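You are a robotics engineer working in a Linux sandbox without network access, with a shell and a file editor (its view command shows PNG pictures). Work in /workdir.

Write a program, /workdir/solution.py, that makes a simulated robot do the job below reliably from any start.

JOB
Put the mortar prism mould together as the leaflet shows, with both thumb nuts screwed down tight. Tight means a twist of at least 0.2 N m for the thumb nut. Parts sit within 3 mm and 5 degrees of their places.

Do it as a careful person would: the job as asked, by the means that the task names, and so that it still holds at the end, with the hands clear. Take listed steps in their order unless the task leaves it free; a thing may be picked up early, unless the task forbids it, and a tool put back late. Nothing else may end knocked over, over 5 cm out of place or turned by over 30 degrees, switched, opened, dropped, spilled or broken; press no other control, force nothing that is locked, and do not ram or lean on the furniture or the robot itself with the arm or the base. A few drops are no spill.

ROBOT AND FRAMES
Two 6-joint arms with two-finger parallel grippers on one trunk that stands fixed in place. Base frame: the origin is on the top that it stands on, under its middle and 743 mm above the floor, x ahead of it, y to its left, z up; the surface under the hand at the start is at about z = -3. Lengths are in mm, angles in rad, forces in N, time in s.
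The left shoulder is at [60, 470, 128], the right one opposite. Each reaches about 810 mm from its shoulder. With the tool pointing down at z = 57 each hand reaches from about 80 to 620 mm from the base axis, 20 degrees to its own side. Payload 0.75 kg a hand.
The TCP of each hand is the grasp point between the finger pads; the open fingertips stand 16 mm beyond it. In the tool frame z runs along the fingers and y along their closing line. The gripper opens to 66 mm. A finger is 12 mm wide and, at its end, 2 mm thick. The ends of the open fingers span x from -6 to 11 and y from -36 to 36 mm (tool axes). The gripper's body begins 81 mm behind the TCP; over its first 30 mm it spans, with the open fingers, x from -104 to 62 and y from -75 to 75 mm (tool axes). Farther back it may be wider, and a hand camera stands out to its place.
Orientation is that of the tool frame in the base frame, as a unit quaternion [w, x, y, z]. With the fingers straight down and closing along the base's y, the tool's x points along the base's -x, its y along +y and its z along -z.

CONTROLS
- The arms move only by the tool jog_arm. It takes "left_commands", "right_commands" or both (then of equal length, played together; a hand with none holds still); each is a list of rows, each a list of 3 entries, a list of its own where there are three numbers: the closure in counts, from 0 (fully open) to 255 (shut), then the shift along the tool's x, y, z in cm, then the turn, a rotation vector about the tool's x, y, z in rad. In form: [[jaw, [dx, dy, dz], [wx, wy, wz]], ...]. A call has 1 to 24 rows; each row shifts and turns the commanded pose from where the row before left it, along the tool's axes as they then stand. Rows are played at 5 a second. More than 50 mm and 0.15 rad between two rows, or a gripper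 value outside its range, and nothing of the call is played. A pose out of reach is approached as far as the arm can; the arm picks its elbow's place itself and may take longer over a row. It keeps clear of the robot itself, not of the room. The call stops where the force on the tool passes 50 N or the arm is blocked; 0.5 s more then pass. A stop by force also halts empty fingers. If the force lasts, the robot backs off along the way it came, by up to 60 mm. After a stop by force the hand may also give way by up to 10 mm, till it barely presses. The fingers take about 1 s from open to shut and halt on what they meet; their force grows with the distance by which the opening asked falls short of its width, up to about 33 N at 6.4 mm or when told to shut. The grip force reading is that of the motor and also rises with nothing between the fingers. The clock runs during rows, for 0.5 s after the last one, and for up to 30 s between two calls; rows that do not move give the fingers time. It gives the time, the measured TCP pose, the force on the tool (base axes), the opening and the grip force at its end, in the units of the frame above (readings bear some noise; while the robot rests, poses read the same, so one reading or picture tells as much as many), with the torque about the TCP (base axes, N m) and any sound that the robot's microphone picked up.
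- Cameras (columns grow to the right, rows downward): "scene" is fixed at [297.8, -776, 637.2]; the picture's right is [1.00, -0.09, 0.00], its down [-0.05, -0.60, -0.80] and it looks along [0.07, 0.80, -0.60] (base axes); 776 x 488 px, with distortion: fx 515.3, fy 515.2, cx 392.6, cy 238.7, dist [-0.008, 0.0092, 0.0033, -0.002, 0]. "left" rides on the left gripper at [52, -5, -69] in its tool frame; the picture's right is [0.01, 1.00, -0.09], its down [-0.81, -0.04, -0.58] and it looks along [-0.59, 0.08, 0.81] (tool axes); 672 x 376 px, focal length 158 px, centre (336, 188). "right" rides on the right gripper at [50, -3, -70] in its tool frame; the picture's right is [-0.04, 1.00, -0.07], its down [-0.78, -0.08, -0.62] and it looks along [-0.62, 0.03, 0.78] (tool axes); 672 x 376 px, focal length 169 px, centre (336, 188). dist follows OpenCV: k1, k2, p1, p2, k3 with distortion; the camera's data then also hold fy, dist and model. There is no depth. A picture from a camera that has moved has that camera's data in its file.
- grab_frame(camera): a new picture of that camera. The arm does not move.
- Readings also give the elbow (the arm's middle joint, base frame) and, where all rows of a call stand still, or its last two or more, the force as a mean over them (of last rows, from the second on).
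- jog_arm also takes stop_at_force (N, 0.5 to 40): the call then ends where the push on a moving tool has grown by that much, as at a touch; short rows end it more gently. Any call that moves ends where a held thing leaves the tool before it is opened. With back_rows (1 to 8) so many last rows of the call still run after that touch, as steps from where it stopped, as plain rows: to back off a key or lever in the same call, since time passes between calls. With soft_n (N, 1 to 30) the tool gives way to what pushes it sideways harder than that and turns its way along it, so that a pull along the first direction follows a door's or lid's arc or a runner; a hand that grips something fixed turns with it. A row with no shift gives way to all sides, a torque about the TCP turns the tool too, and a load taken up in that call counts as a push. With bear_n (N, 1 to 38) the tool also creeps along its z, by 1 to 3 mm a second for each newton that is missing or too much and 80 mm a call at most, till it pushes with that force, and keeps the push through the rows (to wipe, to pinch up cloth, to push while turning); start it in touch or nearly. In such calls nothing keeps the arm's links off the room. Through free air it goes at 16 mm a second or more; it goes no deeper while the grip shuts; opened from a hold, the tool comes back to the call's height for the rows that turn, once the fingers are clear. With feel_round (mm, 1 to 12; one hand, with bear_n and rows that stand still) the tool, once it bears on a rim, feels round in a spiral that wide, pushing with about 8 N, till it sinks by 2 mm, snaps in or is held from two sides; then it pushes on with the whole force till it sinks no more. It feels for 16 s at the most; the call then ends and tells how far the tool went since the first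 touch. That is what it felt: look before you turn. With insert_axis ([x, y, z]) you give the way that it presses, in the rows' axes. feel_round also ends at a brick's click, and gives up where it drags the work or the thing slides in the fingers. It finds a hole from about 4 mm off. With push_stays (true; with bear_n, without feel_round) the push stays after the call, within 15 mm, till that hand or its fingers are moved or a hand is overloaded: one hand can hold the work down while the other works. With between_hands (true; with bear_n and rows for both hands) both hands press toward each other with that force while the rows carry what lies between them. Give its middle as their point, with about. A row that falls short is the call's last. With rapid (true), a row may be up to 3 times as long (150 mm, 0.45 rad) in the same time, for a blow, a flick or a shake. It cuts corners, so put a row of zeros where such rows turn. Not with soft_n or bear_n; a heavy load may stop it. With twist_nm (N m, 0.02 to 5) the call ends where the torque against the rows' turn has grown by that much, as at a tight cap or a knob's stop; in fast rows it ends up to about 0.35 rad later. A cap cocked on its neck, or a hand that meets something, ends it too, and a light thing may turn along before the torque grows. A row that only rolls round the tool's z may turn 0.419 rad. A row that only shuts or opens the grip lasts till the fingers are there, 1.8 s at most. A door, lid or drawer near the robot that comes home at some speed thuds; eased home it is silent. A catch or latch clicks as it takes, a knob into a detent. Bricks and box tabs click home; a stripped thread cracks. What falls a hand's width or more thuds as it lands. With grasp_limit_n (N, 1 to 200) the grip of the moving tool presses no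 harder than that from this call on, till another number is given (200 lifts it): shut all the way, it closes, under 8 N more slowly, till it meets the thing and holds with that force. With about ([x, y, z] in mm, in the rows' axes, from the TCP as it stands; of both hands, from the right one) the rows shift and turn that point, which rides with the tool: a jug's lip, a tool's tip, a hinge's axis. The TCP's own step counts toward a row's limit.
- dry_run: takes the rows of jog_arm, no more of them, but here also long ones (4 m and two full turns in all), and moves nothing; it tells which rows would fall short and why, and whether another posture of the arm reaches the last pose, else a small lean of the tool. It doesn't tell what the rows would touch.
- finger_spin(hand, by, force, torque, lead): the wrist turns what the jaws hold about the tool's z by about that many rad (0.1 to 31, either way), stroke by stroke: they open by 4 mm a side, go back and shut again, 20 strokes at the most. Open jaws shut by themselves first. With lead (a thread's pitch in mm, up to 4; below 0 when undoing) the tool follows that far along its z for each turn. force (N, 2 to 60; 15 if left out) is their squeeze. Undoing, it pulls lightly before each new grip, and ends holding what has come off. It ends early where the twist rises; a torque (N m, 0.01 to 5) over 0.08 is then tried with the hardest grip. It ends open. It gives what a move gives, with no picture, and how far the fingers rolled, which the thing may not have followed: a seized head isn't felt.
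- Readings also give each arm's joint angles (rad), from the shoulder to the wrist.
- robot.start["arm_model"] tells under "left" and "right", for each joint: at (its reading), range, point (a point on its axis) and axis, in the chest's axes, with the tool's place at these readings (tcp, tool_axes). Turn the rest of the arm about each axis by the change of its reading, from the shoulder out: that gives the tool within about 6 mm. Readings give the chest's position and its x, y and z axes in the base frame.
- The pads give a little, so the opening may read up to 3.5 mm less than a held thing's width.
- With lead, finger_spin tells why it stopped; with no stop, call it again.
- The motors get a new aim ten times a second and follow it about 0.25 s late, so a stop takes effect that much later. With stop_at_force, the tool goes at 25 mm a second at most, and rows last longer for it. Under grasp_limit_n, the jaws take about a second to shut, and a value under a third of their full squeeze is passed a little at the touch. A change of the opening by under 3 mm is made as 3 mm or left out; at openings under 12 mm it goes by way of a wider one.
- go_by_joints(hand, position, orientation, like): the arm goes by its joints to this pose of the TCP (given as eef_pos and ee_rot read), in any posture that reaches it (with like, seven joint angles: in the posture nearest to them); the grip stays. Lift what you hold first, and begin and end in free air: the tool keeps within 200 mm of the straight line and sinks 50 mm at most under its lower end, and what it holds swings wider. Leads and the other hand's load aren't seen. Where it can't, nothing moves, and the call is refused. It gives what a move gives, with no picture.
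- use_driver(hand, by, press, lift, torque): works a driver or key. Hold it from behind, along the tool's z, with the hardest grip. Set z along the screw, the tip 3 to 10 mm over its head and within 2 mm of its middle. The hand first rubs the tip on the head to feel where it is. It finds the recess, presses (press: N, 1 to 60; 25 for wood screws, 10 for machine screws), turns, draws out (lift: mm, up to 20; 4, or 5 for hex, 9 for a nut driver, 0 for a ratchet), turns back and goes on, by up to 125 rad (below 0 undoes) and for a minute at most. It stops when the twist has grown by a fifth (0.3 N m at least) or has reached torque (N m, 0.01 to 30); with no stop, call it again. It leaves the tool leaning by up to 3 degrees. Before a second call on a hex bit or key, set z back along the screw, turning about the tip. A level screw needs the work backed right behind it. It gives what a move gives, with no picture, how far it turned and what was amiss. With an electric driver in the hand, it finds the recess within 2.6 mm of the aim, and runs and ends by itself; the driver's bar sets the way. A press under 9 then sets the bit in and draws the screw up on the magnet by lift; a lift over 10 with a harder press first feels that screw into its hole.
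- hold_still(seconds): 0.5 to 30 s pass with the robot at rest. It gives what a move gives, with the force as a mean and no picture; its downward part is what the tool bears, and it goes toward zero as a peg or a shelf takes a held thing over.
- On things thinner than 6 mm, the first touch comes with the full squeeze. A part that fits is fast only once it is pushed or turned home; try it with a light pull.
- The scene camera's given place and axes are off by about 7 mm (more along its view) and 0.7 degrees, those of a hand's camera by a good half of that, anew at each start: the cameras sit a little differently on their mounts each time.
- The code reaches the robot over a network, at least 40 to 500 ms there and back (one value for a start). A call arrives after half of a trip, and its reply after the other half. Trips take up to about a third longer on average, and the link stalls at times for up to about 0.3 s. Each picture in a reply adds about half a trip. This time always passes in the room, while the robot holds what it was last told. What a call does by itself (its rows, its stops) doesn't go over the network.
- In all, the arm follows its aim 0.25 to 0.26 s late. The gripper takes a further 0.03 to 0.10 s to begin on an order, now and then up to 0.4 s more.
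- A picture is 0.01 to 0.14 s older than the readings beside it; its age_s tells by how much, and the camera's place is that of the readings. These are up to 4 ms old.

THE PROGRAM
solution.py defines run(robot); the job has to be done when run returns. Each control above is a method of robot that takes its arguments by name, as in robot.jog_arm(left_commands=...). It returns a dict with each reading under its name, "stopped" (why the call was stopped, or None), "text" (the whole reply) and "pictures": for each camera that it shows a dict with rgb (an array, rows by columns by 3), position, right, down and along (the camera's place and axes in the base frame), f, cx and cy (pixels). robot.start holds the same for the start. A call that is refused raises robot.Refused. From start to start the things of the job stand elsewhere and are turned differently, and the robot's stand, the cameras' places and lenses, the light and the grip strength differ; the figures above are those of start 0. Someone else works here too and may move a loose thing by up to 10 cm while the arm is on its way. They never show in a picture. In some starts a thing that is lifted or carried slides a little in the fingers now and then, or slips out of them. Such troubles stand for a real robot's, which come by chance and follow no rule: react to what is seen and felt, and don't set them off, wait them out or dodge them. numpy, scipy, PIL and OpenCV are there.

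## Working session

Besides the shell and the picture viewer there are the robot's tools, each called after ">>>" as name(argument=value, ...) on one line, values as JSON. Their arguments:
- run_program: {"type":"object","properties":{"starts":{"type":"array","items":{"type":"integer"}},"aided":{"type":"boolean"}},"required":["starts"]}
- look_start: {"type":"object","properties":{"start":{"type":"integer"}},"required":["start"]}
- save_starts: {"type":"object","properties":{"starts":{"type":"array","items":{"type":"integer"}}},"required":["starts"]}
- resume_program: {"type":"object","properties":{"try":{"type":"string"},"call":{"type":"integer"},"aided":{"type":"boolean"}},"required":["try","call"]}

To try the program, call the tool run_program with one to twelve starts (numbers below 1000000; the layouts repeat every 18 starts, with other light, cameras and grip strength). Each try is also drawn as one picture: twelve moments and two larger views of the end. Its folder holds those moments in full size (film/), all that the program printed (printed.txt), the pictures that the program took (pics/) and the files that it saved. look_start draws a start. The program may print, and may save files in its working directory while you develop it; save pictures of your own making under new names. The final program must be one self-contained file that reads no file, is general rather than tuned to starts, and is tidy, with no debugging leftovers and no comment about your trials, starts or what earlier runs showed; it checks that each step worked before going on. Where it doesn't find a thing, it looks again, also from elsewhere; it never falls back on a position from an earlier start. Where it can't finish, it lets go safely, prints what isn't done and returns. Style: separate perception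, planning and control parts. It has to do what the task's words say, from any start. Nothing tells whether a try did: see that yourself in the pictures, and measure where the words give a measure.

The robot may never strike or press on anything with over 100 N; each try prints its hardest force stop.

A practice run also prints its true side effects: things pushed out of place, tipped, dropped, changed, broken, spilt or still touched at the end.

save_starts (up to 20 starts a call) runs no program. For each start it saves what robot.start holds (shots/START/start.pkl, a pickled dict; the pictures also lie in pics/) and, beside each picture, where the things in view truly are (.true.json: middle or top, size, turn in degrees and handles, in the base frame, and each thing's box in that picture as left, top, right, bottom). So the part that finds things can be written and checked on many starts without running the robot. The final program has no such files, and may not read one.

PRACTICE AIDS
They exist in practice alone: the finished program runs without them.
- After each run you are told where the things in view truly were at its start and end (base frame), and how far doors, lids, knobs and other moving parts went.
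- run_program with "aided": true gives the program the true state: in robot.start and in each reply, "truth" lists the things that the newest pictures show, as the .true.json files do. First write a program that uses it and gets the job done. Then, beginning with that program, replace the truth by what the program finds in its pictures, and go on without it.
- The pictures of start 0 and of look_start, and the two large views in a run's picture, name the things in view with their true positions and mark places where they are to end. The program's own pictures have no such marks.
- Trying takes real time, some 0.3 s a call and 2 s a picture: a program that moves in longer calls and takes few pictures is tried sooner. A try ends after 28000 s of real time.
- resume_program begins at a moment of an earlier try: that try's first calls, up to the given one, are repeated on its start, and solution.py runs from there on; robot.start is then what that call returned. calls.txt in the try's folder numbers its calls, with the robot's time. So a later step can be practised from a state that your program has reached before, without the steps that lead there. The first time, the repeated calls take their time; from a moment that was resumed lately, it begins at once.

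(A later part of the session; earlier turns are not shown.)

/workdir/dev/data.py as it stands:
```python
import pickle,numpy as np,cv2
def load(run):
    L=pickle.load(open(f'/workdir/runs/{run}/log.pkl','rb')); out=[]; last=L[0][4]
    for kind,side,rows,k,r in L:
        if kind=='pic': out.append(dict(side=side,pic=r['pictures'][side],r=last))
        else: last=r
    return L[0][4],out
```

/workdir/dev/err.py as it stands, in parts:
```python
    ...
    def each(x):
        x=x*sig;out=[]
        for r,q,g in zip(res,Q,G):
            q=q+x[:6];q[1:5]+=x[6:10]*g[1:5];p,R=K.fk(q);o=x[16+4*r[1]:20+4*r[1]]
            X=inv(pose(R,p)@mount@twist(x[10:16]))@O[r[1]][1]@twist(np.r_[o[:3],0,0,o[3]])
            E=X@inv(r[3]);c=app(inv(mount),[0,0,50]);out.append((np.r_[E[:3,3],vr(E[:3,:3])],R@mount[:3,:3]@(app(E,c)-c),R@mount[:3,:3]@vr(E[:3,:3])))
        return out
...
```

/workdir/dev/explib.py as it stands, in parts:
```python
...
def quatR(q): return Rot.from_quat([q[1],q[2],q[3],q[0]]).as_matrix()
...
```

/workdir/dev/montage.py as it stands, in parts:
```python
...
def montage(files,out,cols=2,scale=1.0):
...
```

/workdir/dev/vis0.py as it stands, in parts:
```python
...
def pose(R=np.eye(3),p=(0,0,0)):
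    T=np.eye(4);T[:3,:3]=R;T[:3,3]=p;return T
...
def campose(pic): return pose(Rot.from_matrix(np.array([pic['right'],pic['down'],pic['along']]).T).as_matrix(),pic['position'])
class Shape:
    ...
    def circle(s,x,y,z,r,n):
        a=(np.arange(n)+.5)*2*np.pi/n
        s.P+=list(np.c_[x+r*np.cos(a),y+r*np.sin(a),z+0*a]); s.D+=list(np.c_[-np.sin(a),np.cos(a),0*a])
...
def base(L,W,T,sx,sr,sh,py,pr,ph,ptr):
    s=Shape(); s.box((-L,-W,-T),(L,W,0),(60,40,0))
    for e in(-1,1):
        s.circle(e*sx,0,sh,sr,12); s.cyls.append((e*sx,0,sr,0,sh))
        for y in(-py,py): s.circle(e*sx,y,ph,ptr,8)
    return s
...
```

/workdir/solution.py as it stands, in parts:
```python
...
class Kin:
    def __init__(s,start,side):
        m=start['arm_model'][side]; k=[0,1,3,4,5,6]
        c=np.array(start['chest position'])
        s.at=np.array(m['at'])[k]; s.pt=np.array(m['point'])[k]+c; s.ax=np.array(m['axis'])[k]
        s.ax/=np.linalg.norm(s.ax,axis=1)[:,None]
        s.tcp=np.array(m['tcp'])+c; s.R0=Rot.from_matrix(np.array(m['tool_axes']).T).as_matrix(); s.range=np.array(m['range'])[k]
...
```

```bash
cd /workdir
cd dev; python3 - <<'E'
from fit0 import *
from scipy.optimize import least_squares
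def ray(s,u):
    p=pickle.load(open(f'../shots/{s}/start.pkl','rb'))['pictures']['scene'];T=campose(p)
    n=cv2.undistortPoints(np.float32([[u]]),np.array([[p['f'],0,p['cx']],[0,p['fy'],p['cy']],[0,0,1]]),p['dist'])[0,0]
    d=T[:3,:3]@np.r_[n,1];return T[:3,3],d/np.linalg.norm(d)
obs=[(2,(255,238)),(2,(40,75)),(4,(235,242)),(4,(70,85)),(5,(322,280)),(5,(262,170)),(7,(447,315)),(7,(670,30)),(9,(480,325)),(9,(740,30)),(12,(410,345)),(12,(530,235)),(13,(205,255)),(13,(20,122)),(15,(478,260)),(15,(560,115)),(16,(545,240)),(16,(715,80)),(14,(535,338)),(14,(760,296))]
R=[ray(*o) for o in obs]
def f(x):
    a=np.r_[x[:2],0];d=np.r_[x[2:],1];return [(c-a)@np.cross(d,r)/np.linalg.norm(np.cross(d,r)) for c,r in R]
r=least_squares(f,np.zeros(4));print(r.x,r.fun)
def onz(s,u,z=0):
    c,d=ray(s,u);return (c+d*(z-c[2])/d[2]).round()
print('foot',onz(9,(459,423),-6),onz(9,(423,395),-6),onz(9,(499,395),-6),onz(13,(222,336)),onz(13,(256,308)))
print('left plate',onz(4,(299,147),-5),onz(4,(163,166),-5),onz(4,(289,80),-5),'right plate',onz(14,(568,191)),onz(14,(627,129)),onz(14,(757,226)))
print('rack',[onz(7,u,7) for u in((97,333),(189,271),(300,352),(201,441))],'pegs',onz(7,(134,328),7),onz(7,(171,300),7))
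print('table',onz(15,(22,402)),onz(8,(104,315)),onz(8,(569,232)),onz(8,(393,143)),onz(6,(655,229)),onz(6,(438,63)),onz(6,(62,281)))
E
```

```text
[44.76  8.4  -0.35 -0.01] [-14.1   -9.7    5.17   9.03 -12.12  -5.16  -1.23   2.73  10.9   12.27 -12.64  -7.01   0.45   6.61  -4.04  -0.19 -16.98  -7.96   6.23   1.15]
foot [-22.  58.  -6.] [41. 65. -6.] [-27. -17.  -6.] [-29. -42.   0.] [ 35. -29.   0.]
left plate [166. 356.  -5.] [-160.  366.   -5.] [179. 601.  -5.] right plate [ 176. -374.    0.] [ 199. -619.    0.] [-137. -601.    0.]
rack [array([398., 292.,   7.]), array([406., 127.,   7.]), array([162., 103.,   7.]), array([147., 281.,   7.])] pegs [368. 248.   7.] [375. 180.   7.]
table [786. 679.   0.] [840. 684.   0.] [ -44. -682.    0.] [ 827. -677.    0.] [ -40. -724.    0.] [ 851. -687.    0.] [789. 664.   0.]
```

```bash
cd /workdir/dev; python3 - <<'E'
from fit0 import *
from explib import quatR
ims=[]
for s,side,ax in((0,'right',0),(3,'right',0),(9,'right',1),(11,'right',1)):
    st=pickle.load(open(f'../shots/{s}/start.pkl','rb'));p=st['pictures']['scene'];X=inv(campose(p))@pose(quatR(st[side+'_ee_rot']),st[side+'_eef_pos'])
    a,z=np.meshgrid(np.arange(-180,140,.5),np.arange(-250,40,.5));Pw=np.dstack([a*(ax==0),a*(ax==1),z])
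    u=cv2.projectPoints(app(X,Pw).reshape(-1,3),np.zeros(3),np.zeros(3),np.array([[p['f'],0,p['cx']],[0,p['fy'],p['cy']],[0,0,1]]),p['dist'])[0].reshape(*a.shape,2).astype(np.float32)
    im=cv2.remap((255*(p['rgb'][:,:,::-1]/255)**.6).astype(np.uint8),u,None,cv2.INTER_CUBIC)
    for x in range(-150,140,50):
        for zz in range(-250,40,50): cv2.circle(im,((x+180)*2,(zz+250)*2),2+2*(x==0 and zz==0),(0,255,0),-1)
    ims.append(im)
montage(ims,'../view/z.png',2,1)
E
```

```text
(no output)
```

View /workdir/view/z.png

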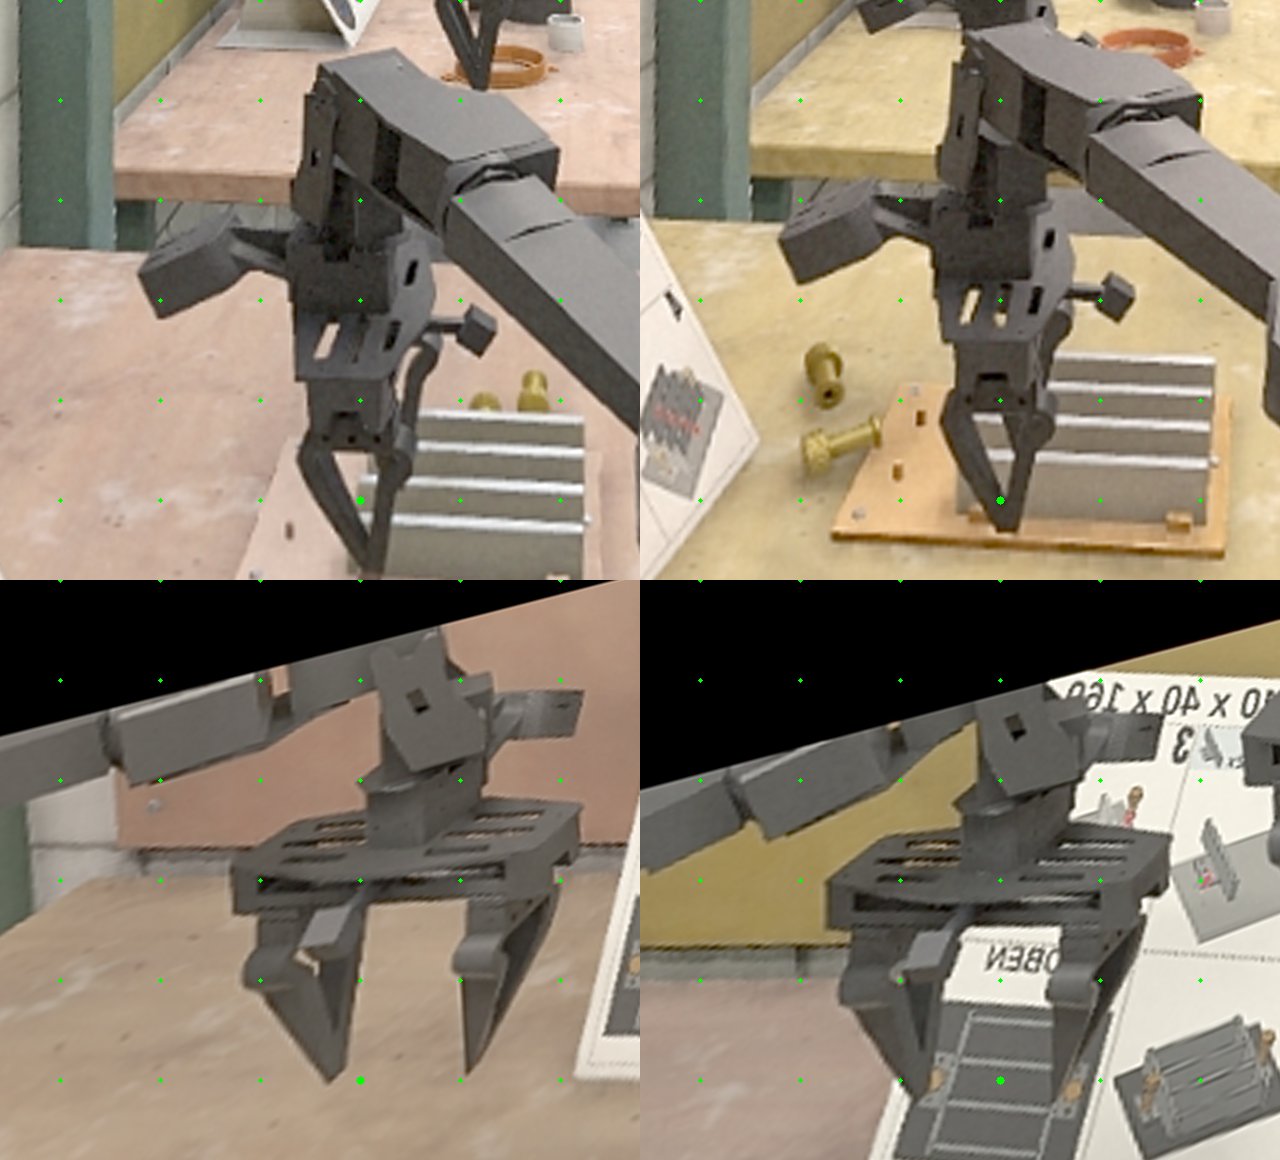

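```bash
mkdir -p /workdir/dev/src && cd /workdir/dev/src && cat > 00_head.py <<'E'
"""Assemble the mortar prism mould: two end plates, two thumb nuts, four dividers.

The file has five parts: geometry and models, perception, planning, control, and the job.
Lengths are in mm and angles in rad; poses are 4 x 4 matrices in the robot's base frame.
"""
import itertools
import math

import cv2
import numpy as np
from scipy.spatial.transform import Rotation

DEG = math.pi / 180
UP = np.array([0.0, 0.0, 1.0])


class Trouble(Exception):
    """A step did not work as it should."""


# ======================================================================================
# Geometry and models
# ======================================================================================

def pose(rotation=np.eye(3), position=(0, 0, 0)):
    matrix = np.eye(4)
    matrix[:3, :3] = rotation
    matrix[:3, 3] = position
    return matrix


def shift(x=0.0, y=0.0, z=0.0):
    return pose(position=(x, y, z))


def turn(x=0.0, y=0.0, z=0.0):
    """The pose of a rotation vector."""
    return pose(cv2.Rodrigues(np.array([x, y, z], float))[0])


def twist(six):
    """The pose of a shift and a rotation vector."""
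    return pose(cv2.Rodrigues(np.array(six[3:], float))[0], six[:3])


def inverse(matrix):
    return np.linalg.inv(matrix)


def carry(matrix, points):
    return np.asarray(points, float) @ matrix[:3, :3].T + matrix[:3, 3]


def rotation_vector(matrix):
    return Rotation.from_matrix(matrix[:3, :3]).as_rotvec()


def difference(goal, now):
    """Shift and rotation vector, in base axes, that lead from one pose to another."""
    return np.r_[goal[:3, 3] - now[:3, 3], rotation_vector(goal[:3, :3] @ now[:3, :3].T)]


def between(start, end, share):
    step = difference(end, start) * share
    return pose(turn(*step[3:])[:3, :3] @ start[:3, :3], start[:3, 3] + step[:3])


def norm(vector):
    return float(np.linalg.norm(vector))


def unit(vector):
    return np.asarray(vector, float) / max(norm(vector), 1e-9)


def heading(vector):
    return math.atan2(vector[1], vector[0])


def lean(matrix):
    """Angle between a pose's z axis and the vertical."""
    return math.acos(np.clip(matrix[2, 2], -1, 1))


E
cat > 10_shapes.py <<'E'
class Shape:
    """A body made of boxes and upright cylinders, with sample points on its sharp edges."""

    def __init__(self):
        self.boxes = []                      # (low corner, high corner)
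        self.cylinders = []                  # (x, y, radius, bottom, top)
        self.flanks = []                     # (radius, heights) on the outline of a round body
        self.samples = np.zeros((0, 7))      # point, direction of the edge, trust

    def line(self, start, end, count, trust=1.0):
        start, end = np.array(start, float), np.array(end, float)
        share = np.arange(1, count + 1)[:, None] / (count + 1)
        rest = np.tile(np.r_[unit(end - start), trust], (count, 1))
        self.samples = np.vstack([self.samples, np.c_[start + share * (end - start), rest]])

    def rectangle(self, x, y, z, counts, trust=1.0):
        for side in (-1, 1):
            self.line((-x, side * y, z), (x, side * y, z), counts[0], trust)
            self.line((side * x, -y, z), (side * x, y, z), counts[1], trust)

    def circle(self, x, y, z, radius, count, trust=1.0):
        angle = (np.arange(count) + 0.5) * 2 * math.pi / count
        cos, sin, one = np.cos(angle), np.sin(angle), np.ones(count)
        ring = np.c_[x + radius * cos, y + radius * sin, z * one, -sin, cos, 0 * one, trust * one]
        self.samples = np.vstack([self.samples, ring])

    def edges(self, eye):
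        """The edge samples, with those of the outline that round bodies show to this eye."""
        rows = [self.samples]
        for radius, heights in self.flanks:
            spread = math.acos(min(1.0, radius / max(norm(eye[:2]), 1e-6)))
            for angle in (heading(eye) - spread, heading(eye) + spread):
                x, y = radius * math.cos(angle), radius * math.sin(angle)
                rows.append([(x, y, z, 0, 0, 1, 1) for z in heights])
        return np.vstack(rows)

    def hides(self, points, eye, margin):
        """Which points the body, grown by the margin, hides from the eye."""
        ray = eye - points
        ray[np.abs(ray) < 1e-9] = 1e-9
        hidden = np.zeros(len(points), bool)
        for low, high in self.boxes:
            a, b = (np.subtract(low, margin) - points) / ray, (np.add(high, margin) - points) / ray
            hidden |= np.minimum(a, b).max(1).clip(0) < np.maximum(a, b).min(1).clip(None, 1)
        for x, y, radius, bottom, top in self.cylinders:
            offset = points[:, :2] - (x, y)
            square = (ray[:, :2] ** 2).sum(1)
            middle = -(offset * ray[:, :2]).sum(1) / square
            half = np.sqrt((middle ** 2 - ((offset ** 2).sum(1) - (radius + margin) ** 2) / square).clip(0))
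            a, b = (bottom - margin - points[:, 2]) / ray[:, 2], (top + margin - points[:, 2]) / ray[:, 2]
            hidden |= (np.maximum(middle - half, np.minimum(a, b)).clip(0)
                       < np.minimum(middle + half, np.maximum(a, b)).clip(None, 1))
        return hidden

    def distance(self, points):
        """Distance of each point from the body, below zero inside it."""
        excesses = [np.maximum(low - points, points - high) for low, high in self.boxes]
        for x, y, radius, bottom, top in self.cylinders:
            excesses.append(np.c_[np.hypot(points[:, 0] - x, points[:, 1] - y) - radius,
                                  np.maximum(bottom - points[:, 2], points[:, 2] - top)])
        return np.min([np.linalg.norm(e.clip(0), axis=1) + e.max(1).clip(None, 0) for e in excesses], 0)


# The kit's proportions, for walls 40 high. Its true scale is measured.
WALL_HEIGHT = 40.0
BASE_X, BASE_Y, BASE_THICKNESS = 140.0, 95.0, 12.0
STUD_X, STUD_TOP, PIN_Y = 111.9, 18.3, 24.1
WALL_INNER, GROOVE_FLOOR, WALL_OUTER, WALL_Y = -31.05, -27.65, -20.1, 86.0
FOOT_END, FOOT_Y, FOOT_TOP = 13.8, 33.0, 5.0
GROOVES = (-75.3, -25.1, 25.1, 75.3)
DIVIDER_X, DIVIDER_Y = 82.5, 4.8
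NUT_TOP, HEAD_BOTTOM, FLANGE_TOP = 51.5, 37.5, 4.0
HEAD_RADIUS, SHAFT_RADIUS, FLANGE_RADIUS = 13.5, 7.0, 10.0


def base_shape():
    """Origin: the middle of the top face; x runs from stud to stud."""
    shape = Shape()
    shape.boxes.append(((-BASE_X, -BASE_Y, -BASE_THICKNESS), (BASE_X, BASE_Y, 0)))
    shape.rectangle(BASE_X, BASE_Y, 0, (60, 40))
    shape.rectangle(BASE_X, BASE_Y, -BASE_THICKNESS, (30, 20), 0.1)
    for x in (-STUD_X, STUD_X):
        shape.cylinders.append((x, 0, 3, 0, STUD_TOP))
        shape.circle(x, 0, STUD_TOP, 3, 12)
        for y in (-PIN_Y, PIN_Y):
            shape.circle(x, y, 8, 1.5, 6)
    return shape


def plate_shape():
    """Origin: the lower end of the stud hole; x points from the wall to the foot."""
    shape = Shape()
    shape.boxes += [((GROOVE_FLOOR, -WALL_Y, 0), (WALL_OUTER, WALL_Y, WALL_HEIGHT)),
                    ((GROOVE_FLOOR, -FOOT_Y, 0), (FOOT_END, FOOT_Y, FOOT_TOP))]
    marks = [-WALL_Y] + [y + side * 6.7 for y in GROOVES for side in (-1, 1)] + [WALL_Y]
    for start, end in zip(marks[::2], marks[1::2]):
        shape.boxes.append(((WALL_INNER, start, 0), (WALL_OUTER, end, WALL_HEIGHT)))
        shape.line((WALL_INNER, start, WALL_HEIGHT), (WALL_INNER, end, WALL_HEIGHT), int(end - start) // 3)
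        shape.line((WALL_INNER, start, 0), (WALL_INNER, end, 0), int(end - start) // 8, 0.1)
    for y in GROOVES:
        shape.line((GROOVE_FLOOR, y - 6.7, WALL_HEIGHT), (GROOVE_FLOOR, y + 6.7, WALL_HEIGHT), 3)
        for side in (-1, 1):
            shape.line((WALL_INNER, y + side * 6.7, WALL_HEIGHT), (GROOVE_FLOOR, y + side * 6.7, WALL_HEIGHT), 2)
            shape.line((WALL_INNER, y + side * 5.4, 0), (WALL_INNER, y + side * 5.4, 35), 4, 0.5)
    for side in (-1, 1):
        shape.line((WALL_INNER, side * WALL_Y, WALL_HEIGHT), (WALL_OUTER, side * WALL_Y, WALL_HEIGHT), 4)
        for x in (WALL_INNER, WALL_OUTER):
            shape.line((x, side * WALL_Y, 0), (x, side * WALL_Y, WALL_HEIGHT), 6, 0.5)
        shape.line((WALL_OUTER, side * FOOT_Y, 0), (WALL_OUTER, side * WALL_Y, 0), 6, 0.1)
        shape.line((WALL_OUTER, side * FOOT_Y, FOOT_TOP), (FOOT_END, side * FOOT_Y, FOOT_TOP), 10)
        shape.circle(0, side * PIN_Y, FOOT_TOP, 3.4, 12)
    shape.circle(0, 0, FOOT_TOP, 4.5, 14)
    shape.line((WALL_OUTER, -WALL_Y, WALL_HEIGHT), (WALL_OUTER, WALL_Y, WALL_HEIGHT), 44)
    shape.line((WALL_OUTER, -FOOT_Y, FOOT_TOP), (WALL_OUTER, FOOT_Y, FOOT_TOP), 10, 0.5)
    shape.line((FOOT_END, -FOOT_Y, FOOT_TOP), (FOOT_END, FOOT_Y, FOOT_TOP), 18)
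    return shape


def divider_shape():
    """Origin: the middle of the lower edge; x runs along it."""
    shape = Shape()
    shape.boxes.append(((-DIVIDER_X, -DIVIDER_Y, 0), (DIVIDER_X, DIVIDER_Y, WALL_HEIGHT)))
    shape.rectangle(DIVIDER_X, DIVIDER_Y, WALL_HEIGHT, (40, 7))
    shape.rectangle(DIVIDER_X, DIVIDER_Y, 0, (10, 2), 0.1)
    for x, y in itertools.product((-DIVIDER_X, DIVIDER_X), (-DIVIDER_Y, DIVIDER_Y)):
        shape.line((x, y, 0), (x, y, WALL_HEIGHT), 8, 0.5)
    return shape


def nut_shape():
    """Origin: the mouth of the bore; z points to the knurled head."""
    shape = Shape()
    for radius, bottom, top, count in ((FLANGE_RADIUS, 0, FLANGE_TOP, 2),
                                       (SHAFT_RADIUS, FLANGE_TOP, HEAD_BOTTOM, 14),
                                       (HEAD_RADIUS, HEAD_BOTTOM, NUT_TOP, 6)):
        shape.cylinders.append((0, 0, radius, bottom, top))
        shape.flanks.append((radius, np.linspace(bottom, top, count + 2)[1:-1]))
        if radius > SHAFT_RADIUS:
            shape.circle(0, 0, bottom, radius, int(2.4 * radius))
            shape.circle(0, 0, top, radius, int(2.4 * radius))
    return shape


def finger_corners(opening, side):
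    """A finger's outline as its camera sees it: knee, tip (three corners) and heel, in the tool frame."""
    corners = np.array([(19.67, 23.34, -35), (9.7, 1.67, 14.5), (9.7, 0, 14.5), (0.1, -0.1, 14.25), (-24.06, 6.63, -52)])
    return (corners + (0, opening / 2, 0)) * (1, side, 1)


def fingers_shape(opening):
    shape = Shape()
    for side in (-1, 1):
        knee, outer, front, back, heel = finger_corners(opening, side)
        shape.line(knee, outer, 25)
        shape.line(front, back, 6)
        shape.line(back, heel, 25)
    return shape


SHAPES = {"base": base_shape(), "end plate": plate_shape(), "divider": divider_shape(), "thumb nut": nut_shape()}


E
cat > 20_model.py <<'E'
class Unknown:
    """Numbers that are fitted to the pictures, with what is expected of them beforehand."""

    def __init__(self, spread, expected=0.0):
        self.spread = np.array(spread, float, ndmin=1)
        self.expected = np.zeros(len(self.spread)) + expected
        self.value = self.expected.copy()


def pose_spread(across, height, tilt, yaw):
    return np.array([across, across, height, tilt, tilt, yaw])


class ArmModel:
    """One arm's kinematics, with the errors that lie between its readings and the truth.

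    The joints are waist, shoulder, elbow, forearm roll, wrist pitch and wrist roll. Both arms
    count them the same way round, from the arm stretched straight up.
    """

    def __init__(self, start, side):
        data = start["arm_model"][side]
        points = np.array(data["point"]) + start["chest position"]
        self.side = side
        self.shoulder, elbow, wrist = points[[1, 3, 5]]
        tool = pose(Rotation.from_matrix(np.transpose(data["tool_axes"])).as_matrix(), start[side + "_eef_pos"])
        self.lengths = (norm(elbow - self.shoulder), norm(wrist - elbow), norm(tool[:3, 3] - wrist))
        self.limits = np.array(data["range"])[[0, 1, 3, 4, 5, 6]]
        self.limits[1:3] += (self.solve(tool)[1:3] - np.take(data["at"], [1, 3]))[:, None]
        self.given_mount = inverse(tool) @ camera_pose(start["pictures"][side])
        self.mount_error = Unknown([4, 4, 4, 0.4 * DEG, 0.4 * DEG, 0.4 * DEG])
        self.joint_error = Unknown(np.array([1.5, 1.5, 1.5, 3, 3, 4]) * DEG)
        self.sag = Unknown([0.01, 0.01, 0.01])
        self.stand_error = Unknown([1.5, 1.5, 1.5, 0.2 * DEG, 0.2 * DEG, 0.01 * DEG])
        self.drift = None
        self.forget_drift()

    def forget_drift(self):
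        """The drift is the error left at one place and load; it is fitted anew at each."""
        self.drift = Unknown(pose_spread(1.2, 1.5, 0.35 * DEG, 0.35 * DEG))

    def unknowns(self):
        return [self.mount_error, self.joint_error, self.sag, self.stand_error]

    def mount(self):
        return self.given_mount @ twist(self.mount_error.value)

    def chain(self, joints):
        """The tool's pose as the robot reckons it, and each joint's axis and place."""
        rotation, place, axes, places = np.eye(3), self.shoulder, [], []
        upper, fore, hand = self.lengths
        for angle, axis, length in zip(joints, (2, 1, 1, 2, 1, 2), (0, upper, fore, 0, hand, 0)):
            cos, sin = math.cos(angle), math.sin(angle)
            axes.append(rotation[:, axis])
            places.append(place)
            rotation = rotation @ (((cos, -sin, 0), (sin, cos, 0), (0, 0, 1)) if axis == 2
                                   else ((cos, 0, sin), (0, 1, 0), (-sin, 0, cos)))
            place = place + length * rotation[:, 2]
        return pose(rotation, place), np.array(axes), np.array(places)

    def reckoned(self, joints):
        return self.chain(joints)[0]

    def jacobian(self, joints, point):
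        _, axes, places = self.chain(joints)
        return np.vstack([np.cross(axes, point - places).T, axes.T])

    def solve(self, tool):
        """The joints for a reckoned pose; beyond reach, those of the stretched arm."""
        upper, fore, hand = self.lengths
        x, y, z = tool[:3, 3] - hand * tool[:3, 2] - self.shoulder
        elbow = math.acos(max(-1, min(1, (x * x + y * y + z * z - upper ** 2 - fore ** 2) / (2 * upper * fore))))
        shoulder = math.atan2(math.hypot(x, y), z) - math.atan2(fore * math.sin(elbow), upper + fore * math.cos(elbow))
        waist = math.atan2(y, x)
        rest = (turn(z=waist) @ turn(y=shoulder + elbow)).T @ tool
        return np.array([waist, shoulder, elbow, math.atan2(rest[1, 2], rest[0, 2]),
                         math.atan2(math.hypot(rest[0, 2], rest[1, 2]), rest[2, 2]),
                         math.atan2(rest[2, 1], -rest[2, 0])])

    def bend(self, joints):
        """How far the true joints lie from their readings."""
        _, axes, places = self.chain(joints)
        levers = np.cross(places[5] - places[[1, 2, 4]], -UP) / self.lengths[0]
        bend = self.joint_error.value.copy()
        bend[[1, 2, 4]] += self.sag.value * (levers * axes[[1, 2, 4]]).sum(1)
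        return bend

    def tool(self, joints, drift=None):
        """Where the tool truly is at these readings."""
        return (twist(self.stand_error.value) @ self.reckoned(joints + self.bend(joints))
                @ twist((drift or self.drift).value))

    def joints_for(self, tool):
        """The readings at which the tool truly has this pose."""
        true = self.solve(inverse(twist(self.stand_error.value)) @ tool @ inverse(twist(self.drift.value)))
        return true - self.bend(true - self.joint_error.value)

    def leeway(self, joints):
        """How far a posture is from the joints' stops, a stretched elbow and a straight wrist."""
        return min((joints - self.limits[:, 0]).min(), (self.limits[:, 1] - joints).min(),
                   joints[2] - 0.25, joints[4] - 0.3)


class Part:
    """A thing of the kit. Its pose counts from its parent: the bench, the base, or a hand that holds it."""

    def __init__(self, name, scale, parent, local, spread, shape=None):
        self.name, self.scale, self.shape = name, scale, shape or SHAPES[name]
        self.parent = self.anchor = self.error = None
        self.place(parent, local, spread)

    def place(self, parent, local, spread):
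        self.parent, self.anchor, self.error = parent, local, Unknown(spread)

    @property
    def size(self):
        return self.scale.value[0]

    @property
    def held(self):
        return isinstance(self.parent, ArmModel)

    def local(self):
        return self.anchor @ twist(self.error.value)

    def pose(self):
        """In the base frame, or in the tool frame while it is held."""
        return self.local() if self.held else self.parent.pose() @ self.local()

    def matrix(self):
        """Like pose, for points of the unscaled shape."""
        return self.pose() * (self.size, self.size, self.size, 1)

    def unknowns(self):
        return [self.error, self.scale] + ([] if self.held else self.parent.unknowns())


class Bench:
    def __init__(self):
        self.height = Unknown(6.0, -3.0)

    def pose(self):
        return shift(z=self.height.value[0])

    def unknowns(self):
        return [self.height]


E
cat > 30_view.py <<'E'
# ======================================================================================
# Perception
# ======================================================================================

GAMMA = 2.2


def camera_pose(picture):
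    axes = np.column_stack([picture["right"], picture["down"], picture["along"]])
    return pose(Rotation.from_matrix(axes).as_matrix(), picture["position"])


def edge_field(image, floor, blur):
    """Per pixel, how clearly an edge runs there (0 to 1), as a vector at twice its normal's angle."""
    gx, gy = cv2.Sobel(image, -1, 1, 0) / 8, cv2.Sobel(image, -1, 0, 1) / 8
    xx, yy, xy = (gx * gx).sum(2), (gy * gy).sum(2), (gx * gy).sum(2)
    return cv2.GaussianBlur(np.dstack([xx - yy, 2 * xy]) / (xx + yy + floor)[..., None], (0, 0), blur)


class View:
    """A picture of a hand camera, with the arm's readings at that time."""

    def __init__(self, model, picture, opening):
        self.model, self.rgb, self.opening = model, picture["rgb"], opening
        self.focal, self.centre = picture["f"], np.array([picture["cx"], picture["cy"]]) - 0.5
        self.joints = model.solve(camera_pose(picture) @ inverse(model.given_mount))
        self.drift = model.drift
        self.wobble = Unknown(pose_spread(0.25, 0.25, 0.1 * DEG, 0.1 * DEG))
        self.light = cv2.GaussianBlur((self.rgb.astype(np.float32) / 255) ** GAMMA, (0, 0), 0.6)
        self.clear = None
        self.mask_fingers()

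    def mask_fingers(self):
        """Mark the pixels that show the room rather than the hand."""
        height, width = self.rgb.shape[:2]
        hand = np.zeros((height, width), np.uint8)
        for side in (-1, 1):
            corners = self.project(carry(inverse(self.model.mount()), finger_corners(self.opening, side)))
            knee, heel = corners[0], corners[-1]
            outline = np.vstack([corners, heel + (0, height), (knee[0] + side * width, 2 * height),
                                 knee + (side * width, -0.05 * width)])
            cv2.fillPoly(hand, [outline.round().astype(np.int32)], 1)
        hand[[0, -1]] = hand[:, [0, -1]] = 1
        self.clear = cv2.dilate(hand, np.ones((5, 5), np.uint8)) == 0

    def unknowns(self):
        return self.model.unknowns() + [self.drift, self.wobble]

    def tool(self):
        return self.model.tool(self.joints, self.drift) @ twist(self.wobble.value)

    def frames(self):
        """The matrices that lead into the camera's frame: from the base frame, and from the tool frame."""
        mount = self.model.mount()
        return inverse(np.array([self.tool() @ mount, mount]))

    def project(self, points):
        return points[..., :2] / np.maximum(points[..., 2:], 1) * self.focal + self.centre

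    def lookup(self, image, pixels):
        index = np.clip(np.round(pixels), 0, (image.shape[1] - 1, image.shape[0] - 1)).astype(int)
        return image[index[..., 1], index[..., 0]]

    def visible_edges(self, part, others=()):
        """The part's edge samples in sight: their points, pixels, normals in the picture and trust."""
        frames = self.frames()
        matrix = frames[int(part.held)] @ part.matrix()
        eye = inverse(matrix)[:3, 3]
        samples = part.shape.edges(eye)
        seen = carry(matrix, samples[:, :3])
        pixels = self.project(seen)
        keep = self.lookup(self.clear, pixels) & (seen[:, 2] > 20) & ~part.shape.hides(samples[:, :3], eye, -0.03)
        for other in others:
            if other is not part and keep.any() and (not other.held or other.parent is self.model):
                back = inverse(frames[int(other.held)] @ other.matrix())
                keep[keep] = ~other.shape.hides(carry(back, 0.98 * seen[keep]), back[:3, 3], 1.0)
        along = self.project(carry(matrix, samples[keep, :3] + 0.1 * samples[keep, 3:6])) - pixels[keep]
        normals = along[:, ::-1] * (1, -1) / (np.linalg.norm(along, axis=1, keepdims=True) + 1e-12)
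        return samples[keep, :3], pixels[keep], normals, samples[keep, 6]

    def find_edges(self, pixels, normals, reach):
        """Look for an edge along each normal; gives its offset and how clear it is (0 to 1)."""
        steps = np.arange(-reach - 1, reach + 1.01, 0.5)
        line = pixels[:, None] + steps[:, None] * normals[:, None]
        aside = 0.8 * normals[:, None, ::-1] * (1, -1)
        profile = sum(cv2.remap(self.light, (line + k * aside).astype(np.float32), None, cv2.INTER_CUBIC,
                                borderMode=cv2.BORDER_REPLICATE) for k in (-1, 0, 1)) / 3
        slope = np.linalg.norm(profile[:, 2:] - profile[:, :-2], axis=2)
        before, here, after, steps = slope[:, :-2], slope[:, 1:-1], slope[:, 2:], steps[2:-2]
        contrast = 255 / GAMMA * here * profile[:, 2:-2].mean(2).clip(0.004) ** (1 / GAMMA - 1)
        contrast *= (here >= before) & (here > after) & self.lookup(self.clear, line[:, 2:-2])
        best = (contrast / (contrast + 15) * np.exp(-0.5 * (steps / (0.6 * reach)) ** 2)).argmax(1)
        before, here, after, contrast = (a[np.arange(len(best)), best] for a in (before, here, after, contrast))
        peak = (0.25 * (before - after) / np.minimum(before - 2 * here + after, -1e-9)).clip(-0.3, 0.3)
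        return steps[best] + peak, contrast ** 2 / (contrast ** 2 + 100)


def agreement(views, part, others=(), within=0.8):
    """The share of a part's edges in sight that the pictures show where they should be."""
    found, count = 0.0, 10.0
    for view in views:
        _, pixels, normals, trust = view.visible_edges(part, others)
        if len(pixels):
            offsets, clearness = view.find_edges(pixels, normals, 2.5)
            found += (trust * clearness * (np.abs(offsets) < within)).sum()
            count += trust.sum()
    return found / count


def slopes(function, unknowns, columns):
    """A function's value and its slopes by those of its unknowns that have columns, per unit of spread."""
    value, used, rates = function(), [], []
    for unknown in dict.fromkeys(unknowns):
        for index, column in enumerate(columns.get(unknown, ())):
            kept = unknown.value[index]
            unknown.value[index] += 1e-3 * unknown.spread[index]
            rates.append((function() - value) / 1e-3)
            unknown.value[index] = kept
            used.append(column)
    return value, used, np.reshape(rates, (len(used),) + value.shape)


def fit(sightings, unknowns, others=(), reaches=(4, 3, 2, 2, 1.5)):
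    """Adjust the unknowns till the parts' edges lie on those in the pictures.

    Sightings are pairs of a view and a part; the others may hide them. Each reach is one round
    of looking for edges that many pixels off. Gives the unknowns' covariance.
    """
    ends = np.cumsum([len(unknown.value) for unknown in unknowns])
    columns = {unknown: range(end - len(unknown.value), end) for unknown, end in zip(unknowns, ends)}
    for reach in reaches:
        cameras = {view: slopes(view.frames, view.unknowns(), columns) for view in {s[0] for s in sightings}}
        bodies = {part: slopes(part.matrix, part.unknowns(), columns) for part in {s[1] for s in sightings}}
        blocks = []
        for view, part in sightings:
            points, pixels, normals, trust = view.visible_edges(part, others)
            if len(points) < 4:
                continue
            offsets, clearness = view.find_edges(pixels, normals, reach)
            (frames, view_columns, frame_rates), (body, part_columns, body_rates) = cameras[view], bodies[part]
            frame = frames[int(part.held)]
            seen = carry(frame @ body, points)
            pull = np.c_[normals, -(normals * seen[:, :2]).sum(1) / seen[:, 2]] * view.focal / seen[:, 2:]
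            by_entry = (pull[:, :, None] * np.c_[points, np.ones(len(points))][:, None]).reshape(-1, 12)
            rates = np.concatenate([frame_rates[:, int(part.held)] @ body, frame @ body_rates])
            blocks.append((view_columns + part_columns, by_entry @ rates[:, :3].reshape(-1, 12).T,
                           offsets, trust * clearness / 0.5 ** 2))
        strain = np.concatenate([(u.value - u.expected) / u.spread for u in unknowns])
        step = np.zeros(ends[-1])
        for width in (0.8, 0.4, 0.3, 0.3):
            normal, right = np.eye(ends[-1]), -strain
            for used, rows, offsets, weights in blocks:
                weights = weights / (1 + ((offsets - rows @ step[used]) / (width * reach)) ** 2) ** 2
                normal[np.ix_(used, used)] += (rows.T * weights) @ rows
                right[used] += rows.T @ (weights * offsets)
            step = np.linalg.solve(normal, right)
        for unknown in unknowns:
            unknown.value += step[columns[unknown]] * unknown.spread
    spread = np.concatenate([unknown.spread for unknown in unknowns])
    return inverse(normal) * np.outer(spread, spread)


def best_shift(view, parts, others, radius):
    """The shift in pixels at which the parts' edges best match the picture's."""
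    field = edge_field(cv2.GaussianBlur(view.rgb.astype(np.float32), (0, 0), 0.8), 40, 1.5) * view.clear[..., None]
    _, pixels, normals, trust = map(np.concatenate, zip(*(view.visible_edges(part, others) for part in parts)))
    wanted = np.c_[normals[:, 0] ** 2 - normals[:, 1] ** 2, 2 * normals.prod(1)] * trust[:, None]
    shifts = np.array(list(itertools.product(np.arange(-radius, radius + 1, 2), repeat=2)))
    return shifts[(view.lookup(field, pixels + shifts[:, None]) * wanted).sum((1, 2)).argmax()]


def best_of(unknowns, guesses, improve, judge):
    """Improve each guess at the first unknown and keep the outcome that is judged best; gives its mark."""
    start, outcomes = [unknown.value.copy() for unknown in unknowns], []
    for guess in guesses:
        for unknown, value in zip(unknowns, [guess] + start[1:]):
            unknown.value = np.array(value, float)
        improve()
        outcomes.append((judge(), [unknown.value for unknown in unknowns]))
    mark, values = max(outcomes, key=lambda outcome: outcome[0])
    for unknown, value in zip(unknowns, values):
        unknown.value = value
    return mark


def fit_mount(model, pictures, opening):
    """Find the camera's place on the hand from its fingers, which stay sharp in a blend of pictures."""
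    blend = dict(pictures[0], rgb=np.mean([picture["rgb"] for picture in pictures], 0))
    view = View(model, blend, opening)
    view.clear[3:-3, 3:-3] = True
    fingers = Part("fingers", Unknown(1, 1), model, np.eye(4), np.ones(6), fingers_shape(opening))
    best_of([model.mount_error], [(x, y, 0, 0, 0, 0) for x in (-4, 0, 4) for y in (-4, 0, 4)],
            lambda: fit([(view, fingers)], [model.mount_error], (), (14, 10, 8, 5, 3, 2)),
            lambda: agreement([view], fingers, within=0.4))
    return view, fingers


E
cat > 60_control.py <<'E'
# ======================================================================================
# Control
# ======================================================================================

FULL_OPENING = 66.0


class Dropped(Trouble):
    """The part is no longer between the fingers."""


class Arm:
    """Moves one arm. Its joints stick, so each is aimed beyond its goal by a lead that is learnt."""

    def __init__(self, robot, side):
        self.robot, self.side = robot, side
        self.model = ArmModel(robot.start, side)
        self.reading = robot.start
        self.aim = self.joints()
        self.leads = np.zeros((2, 6))        # for turning a joint down and for turning it up
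        self.jaw = 0
        self.load = None

    def joints(self):
        w, x, y, z = self.reading[self.side + "_ee_rot"]
        rotation = Rotation.from_quat([x, y, z, w]).as_matrix()
        return self.model.solve(pose(rotation, self.reading[self.side + "_eef_pos"]))

    def tool(self):
        return self.model.tool(self.joints())

    def opening(self):
        return self.reading[self.side + "_gripper_width"]

    def picture(self):
        return self.robot.grab_frame(camera=self.side)["pictures"][self.side]

    def look(self):
        return View(self.model, self.picture(), self.opening())

    def play(self, aims, **options):
        """Send the aim through these postures, one row each, or more rows where they lie far apart."""
        rows = []
        for aim in aims:
            for count in itertools.count(1):
                poses = [self.model.reckoned(joints) for joints in np.linspace(self.aim, aim, count + 1)]
                steps = [inverse(a) @ b for a, b in zip(poses, poses[1:])]
                if all(norm(s[:3, 3]) < 45 and norm(rotation_vector(s)) < 0.145 for s in steps):
                    break
            rows += [[self.jaw, (s[:3, 3] / 10).tolist(), rotation_vector(s).tolist()] for s in steps]
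            self.aim = np.array(aim)
        for first in range(0, len(rows), 24):
            self.reading = self.robot.jog_arm(**{self.side + "_commands": rows[first:first + 24]}, **options)
            if self.reading["stopped"]:
                self.aim = self.joints()
                break
        if self.load and self.opening() < 2.5:
            raise Dropped(f"the {self.load.name} slipped out of the {self.side} hand")
        if self.reading["stopped"] and not options:
            raise Trouble(f"the {self.side} arm was stopped: {self.reading['stopped']}")

    def set_opening(self, opening, rows=1):
        self.jaw = round(255 * (1 - min(opening, FULL_OPENING) / FULL_OPENING))
        self.play([self.aim] * rows)

    def follow(self, path, learn=True):
        """Take the joints through these postures. The slack of each joint is taken up before it has to turn."""
        start = self.joints()
        lead, aims, way = self.aim - start, [], np.zeros(6)
        for before, after in zip([start] + list(path), path):
            turning = np.abs(after - before) > 5e-4
            way = np.where(turning, np.sign(after - before), way)
            lead = np.where(turning, np.where(way > 0, self.leads[1], self.leads[0]), lead)
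            if not aims:
                aims.append(before + lead)
            aims.append(after + lead)
        self.play(aims)
        if learn:
            end = self.joints()
            for joint in np.nonzero(way)[0]:
                stuck = way[joint] * (end[joint] - start[joint]) < 5e-4 and len(path) == 1
                self.leads[int(way[joint] > 0), joint] = self.aim[joint] - end[joint] + stuck * way[joint] * 1e-3

    def swing(self, joints, pace=40.0):
        """Go to a posture by the joints' shortest way, at about that many mm a row."""
        start = self.joints()
        count = math.ceil(norm((joints - start) * (550, 450, 350, 250, 250, 290)) / pace)
        share = (1 - np.cos(np.linspace(0, math.pi, count + 3)[1:])) / 2
        self.follow(start + share[:, None] * (joints - start))

    def slide(self, goal, pace=15.0, learn=True):
        """Take the tool to a pose along a straight line, at about that many mm a row."""
        start = self.tool()
        gap = difference(goal, start)
        count = math.ceil(max(norm(gap[:3]), 200 * norm(gap[3:]), 1) / pace)
        path = [self.model.joints_for(between(start, goal, (k + 1) / count)) for k in range(count)]
        if min(self.model.leeway(joints) for joints in path) < -0.15:
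            raise Trouble(f"the {self.side} arm can't reach there")
        self.follow(path, learn)

    def settle(self, goal, across=0.4, height=1.5, angle=0.4 * DEG, point=(0, 0, 0), tries=14):
        """Nudge the joints till a point of the tool lies as it does at the goal. Tells whether it got there."""
        allowed = pose_spread(across, height, 1.5 * angle, angle)
        for _ in range(tries):
            joints, now = self.joints(), self.tool() @ shift(*point)
            miss = difference(goal @ shift(*point), now) / allowed
            if np.abs(miss).max() < 1:
                return True
            self.follow([joints + fewest_joints(self.model.jacobian(joints, now[:3, 3]) / allowed[:, None], miss)])
        return False


def fewest_joints(effect, miss):
    """A step of the joints that makes up for the miss, leaving alone those that hardly help."""
    bother = np.array([0.15, 0.4, 0.3, 0.25, 0.1, 0.1])
    options = []
    for used in itertools.product((0, 1), repeat=6):
        columns = effect * used
        step = np.linalg.solve(columns.T @ columns + 300 * np.eye(6), columns.T @ miss)
        options.append((norm(miss - columns @ step) ** 2 + bother @ used, step))
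    return min(options[1:], key=lambda option: option[0])[1]


E
cd .. && cat > devhooks.py <<'E'
# ---- development only ----
import pickle, time, builtins
np.set_printoptions(suppress=True, linewidth=200, precision=2)
_out = open('out.txt', 'w')
def say(*a):
    builtins.print(*a, file=_out, flush=True)
def fmt(six):
    return '[' + ' '.join('%.1f' % v for v in six[:3]) + ' | ' + ' '.join('%.2f' % (v / DEG) for v in six[3:]) + ']'
def six(T): return np.r_[T[:3, 3], rotation_vector(T)]
def draw(view, parts, name=None, z=2):
    im = cv2.resize(np.ascontiguousarray(view.rgb[:, :, ::-1]).astype(np.uint8), None, fx=z, fy=z, interpolation=cv2.INTER_CUBIC)
    for part in parts:
        if part.held and part.parent is not view.model: continue
        _, px, n, tr = view.visible_edges(part, parts)
        if not len(px): continue
        o, c = view.find_edges(px, n, 2.5)
        for u, ok in zip(px, (abs(o) < .8) & (c > .3)):
            cv2.circle(im, tuple((((u + .5) * z - .5) * 16).round().astype(int)), 12, (0, 255, 0) if ok else (0, 0, 255), -1, cv2.LINE_AA, 4)
    if name: cv2.imwrite(name + '.jpg', im, [cv2.IMWRITE_JPEG_QUALITY, 90])
    return im
class Spy:
    def __init__(s, robot): s._r = robot; s.start = robot.start; s.Refused = robot.Refused; s.n = 0; s.log = []; s.last = robot.start
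    def __getattr__(s, name):
        def call(**k):
            r = getattr(s._r, name)(**k); s.n += 1; s.last = r; s.log.append((name, k, r))
            extra = [l for l in r['text'].split('\n') if not l.startswith(('left_', 'right_', 'chest', 't:', 'taken', 'right joints', 'left joints', 'truth'))]
            if r['stopped'] or extra: say('   #%d' % s.n, name, r['stopped'], extra)
            return r
        return call
    def dump(s): pickle.dump((s.start, s.log), open('log.pkl', 'wb'))
E
cat > build.sh <<'E'
#!/bin/bash
# usage: build.sh [extra files...]
cd /workdir/dev; cat src/*.py "$@" > ../solution.py; python3 -m py_compile ../solution.py
E
cat > aided.py <<'E'
def down(yaw=0.0): return turn(z=yaw) @ turn(y=math.pi)
FLAT = pose_spread(20, 0.1, 0.05 * DEG, 10 * DEG)
def view_pose(model, target, height, yaw):
    """tool pose whose camera looks at the target"""
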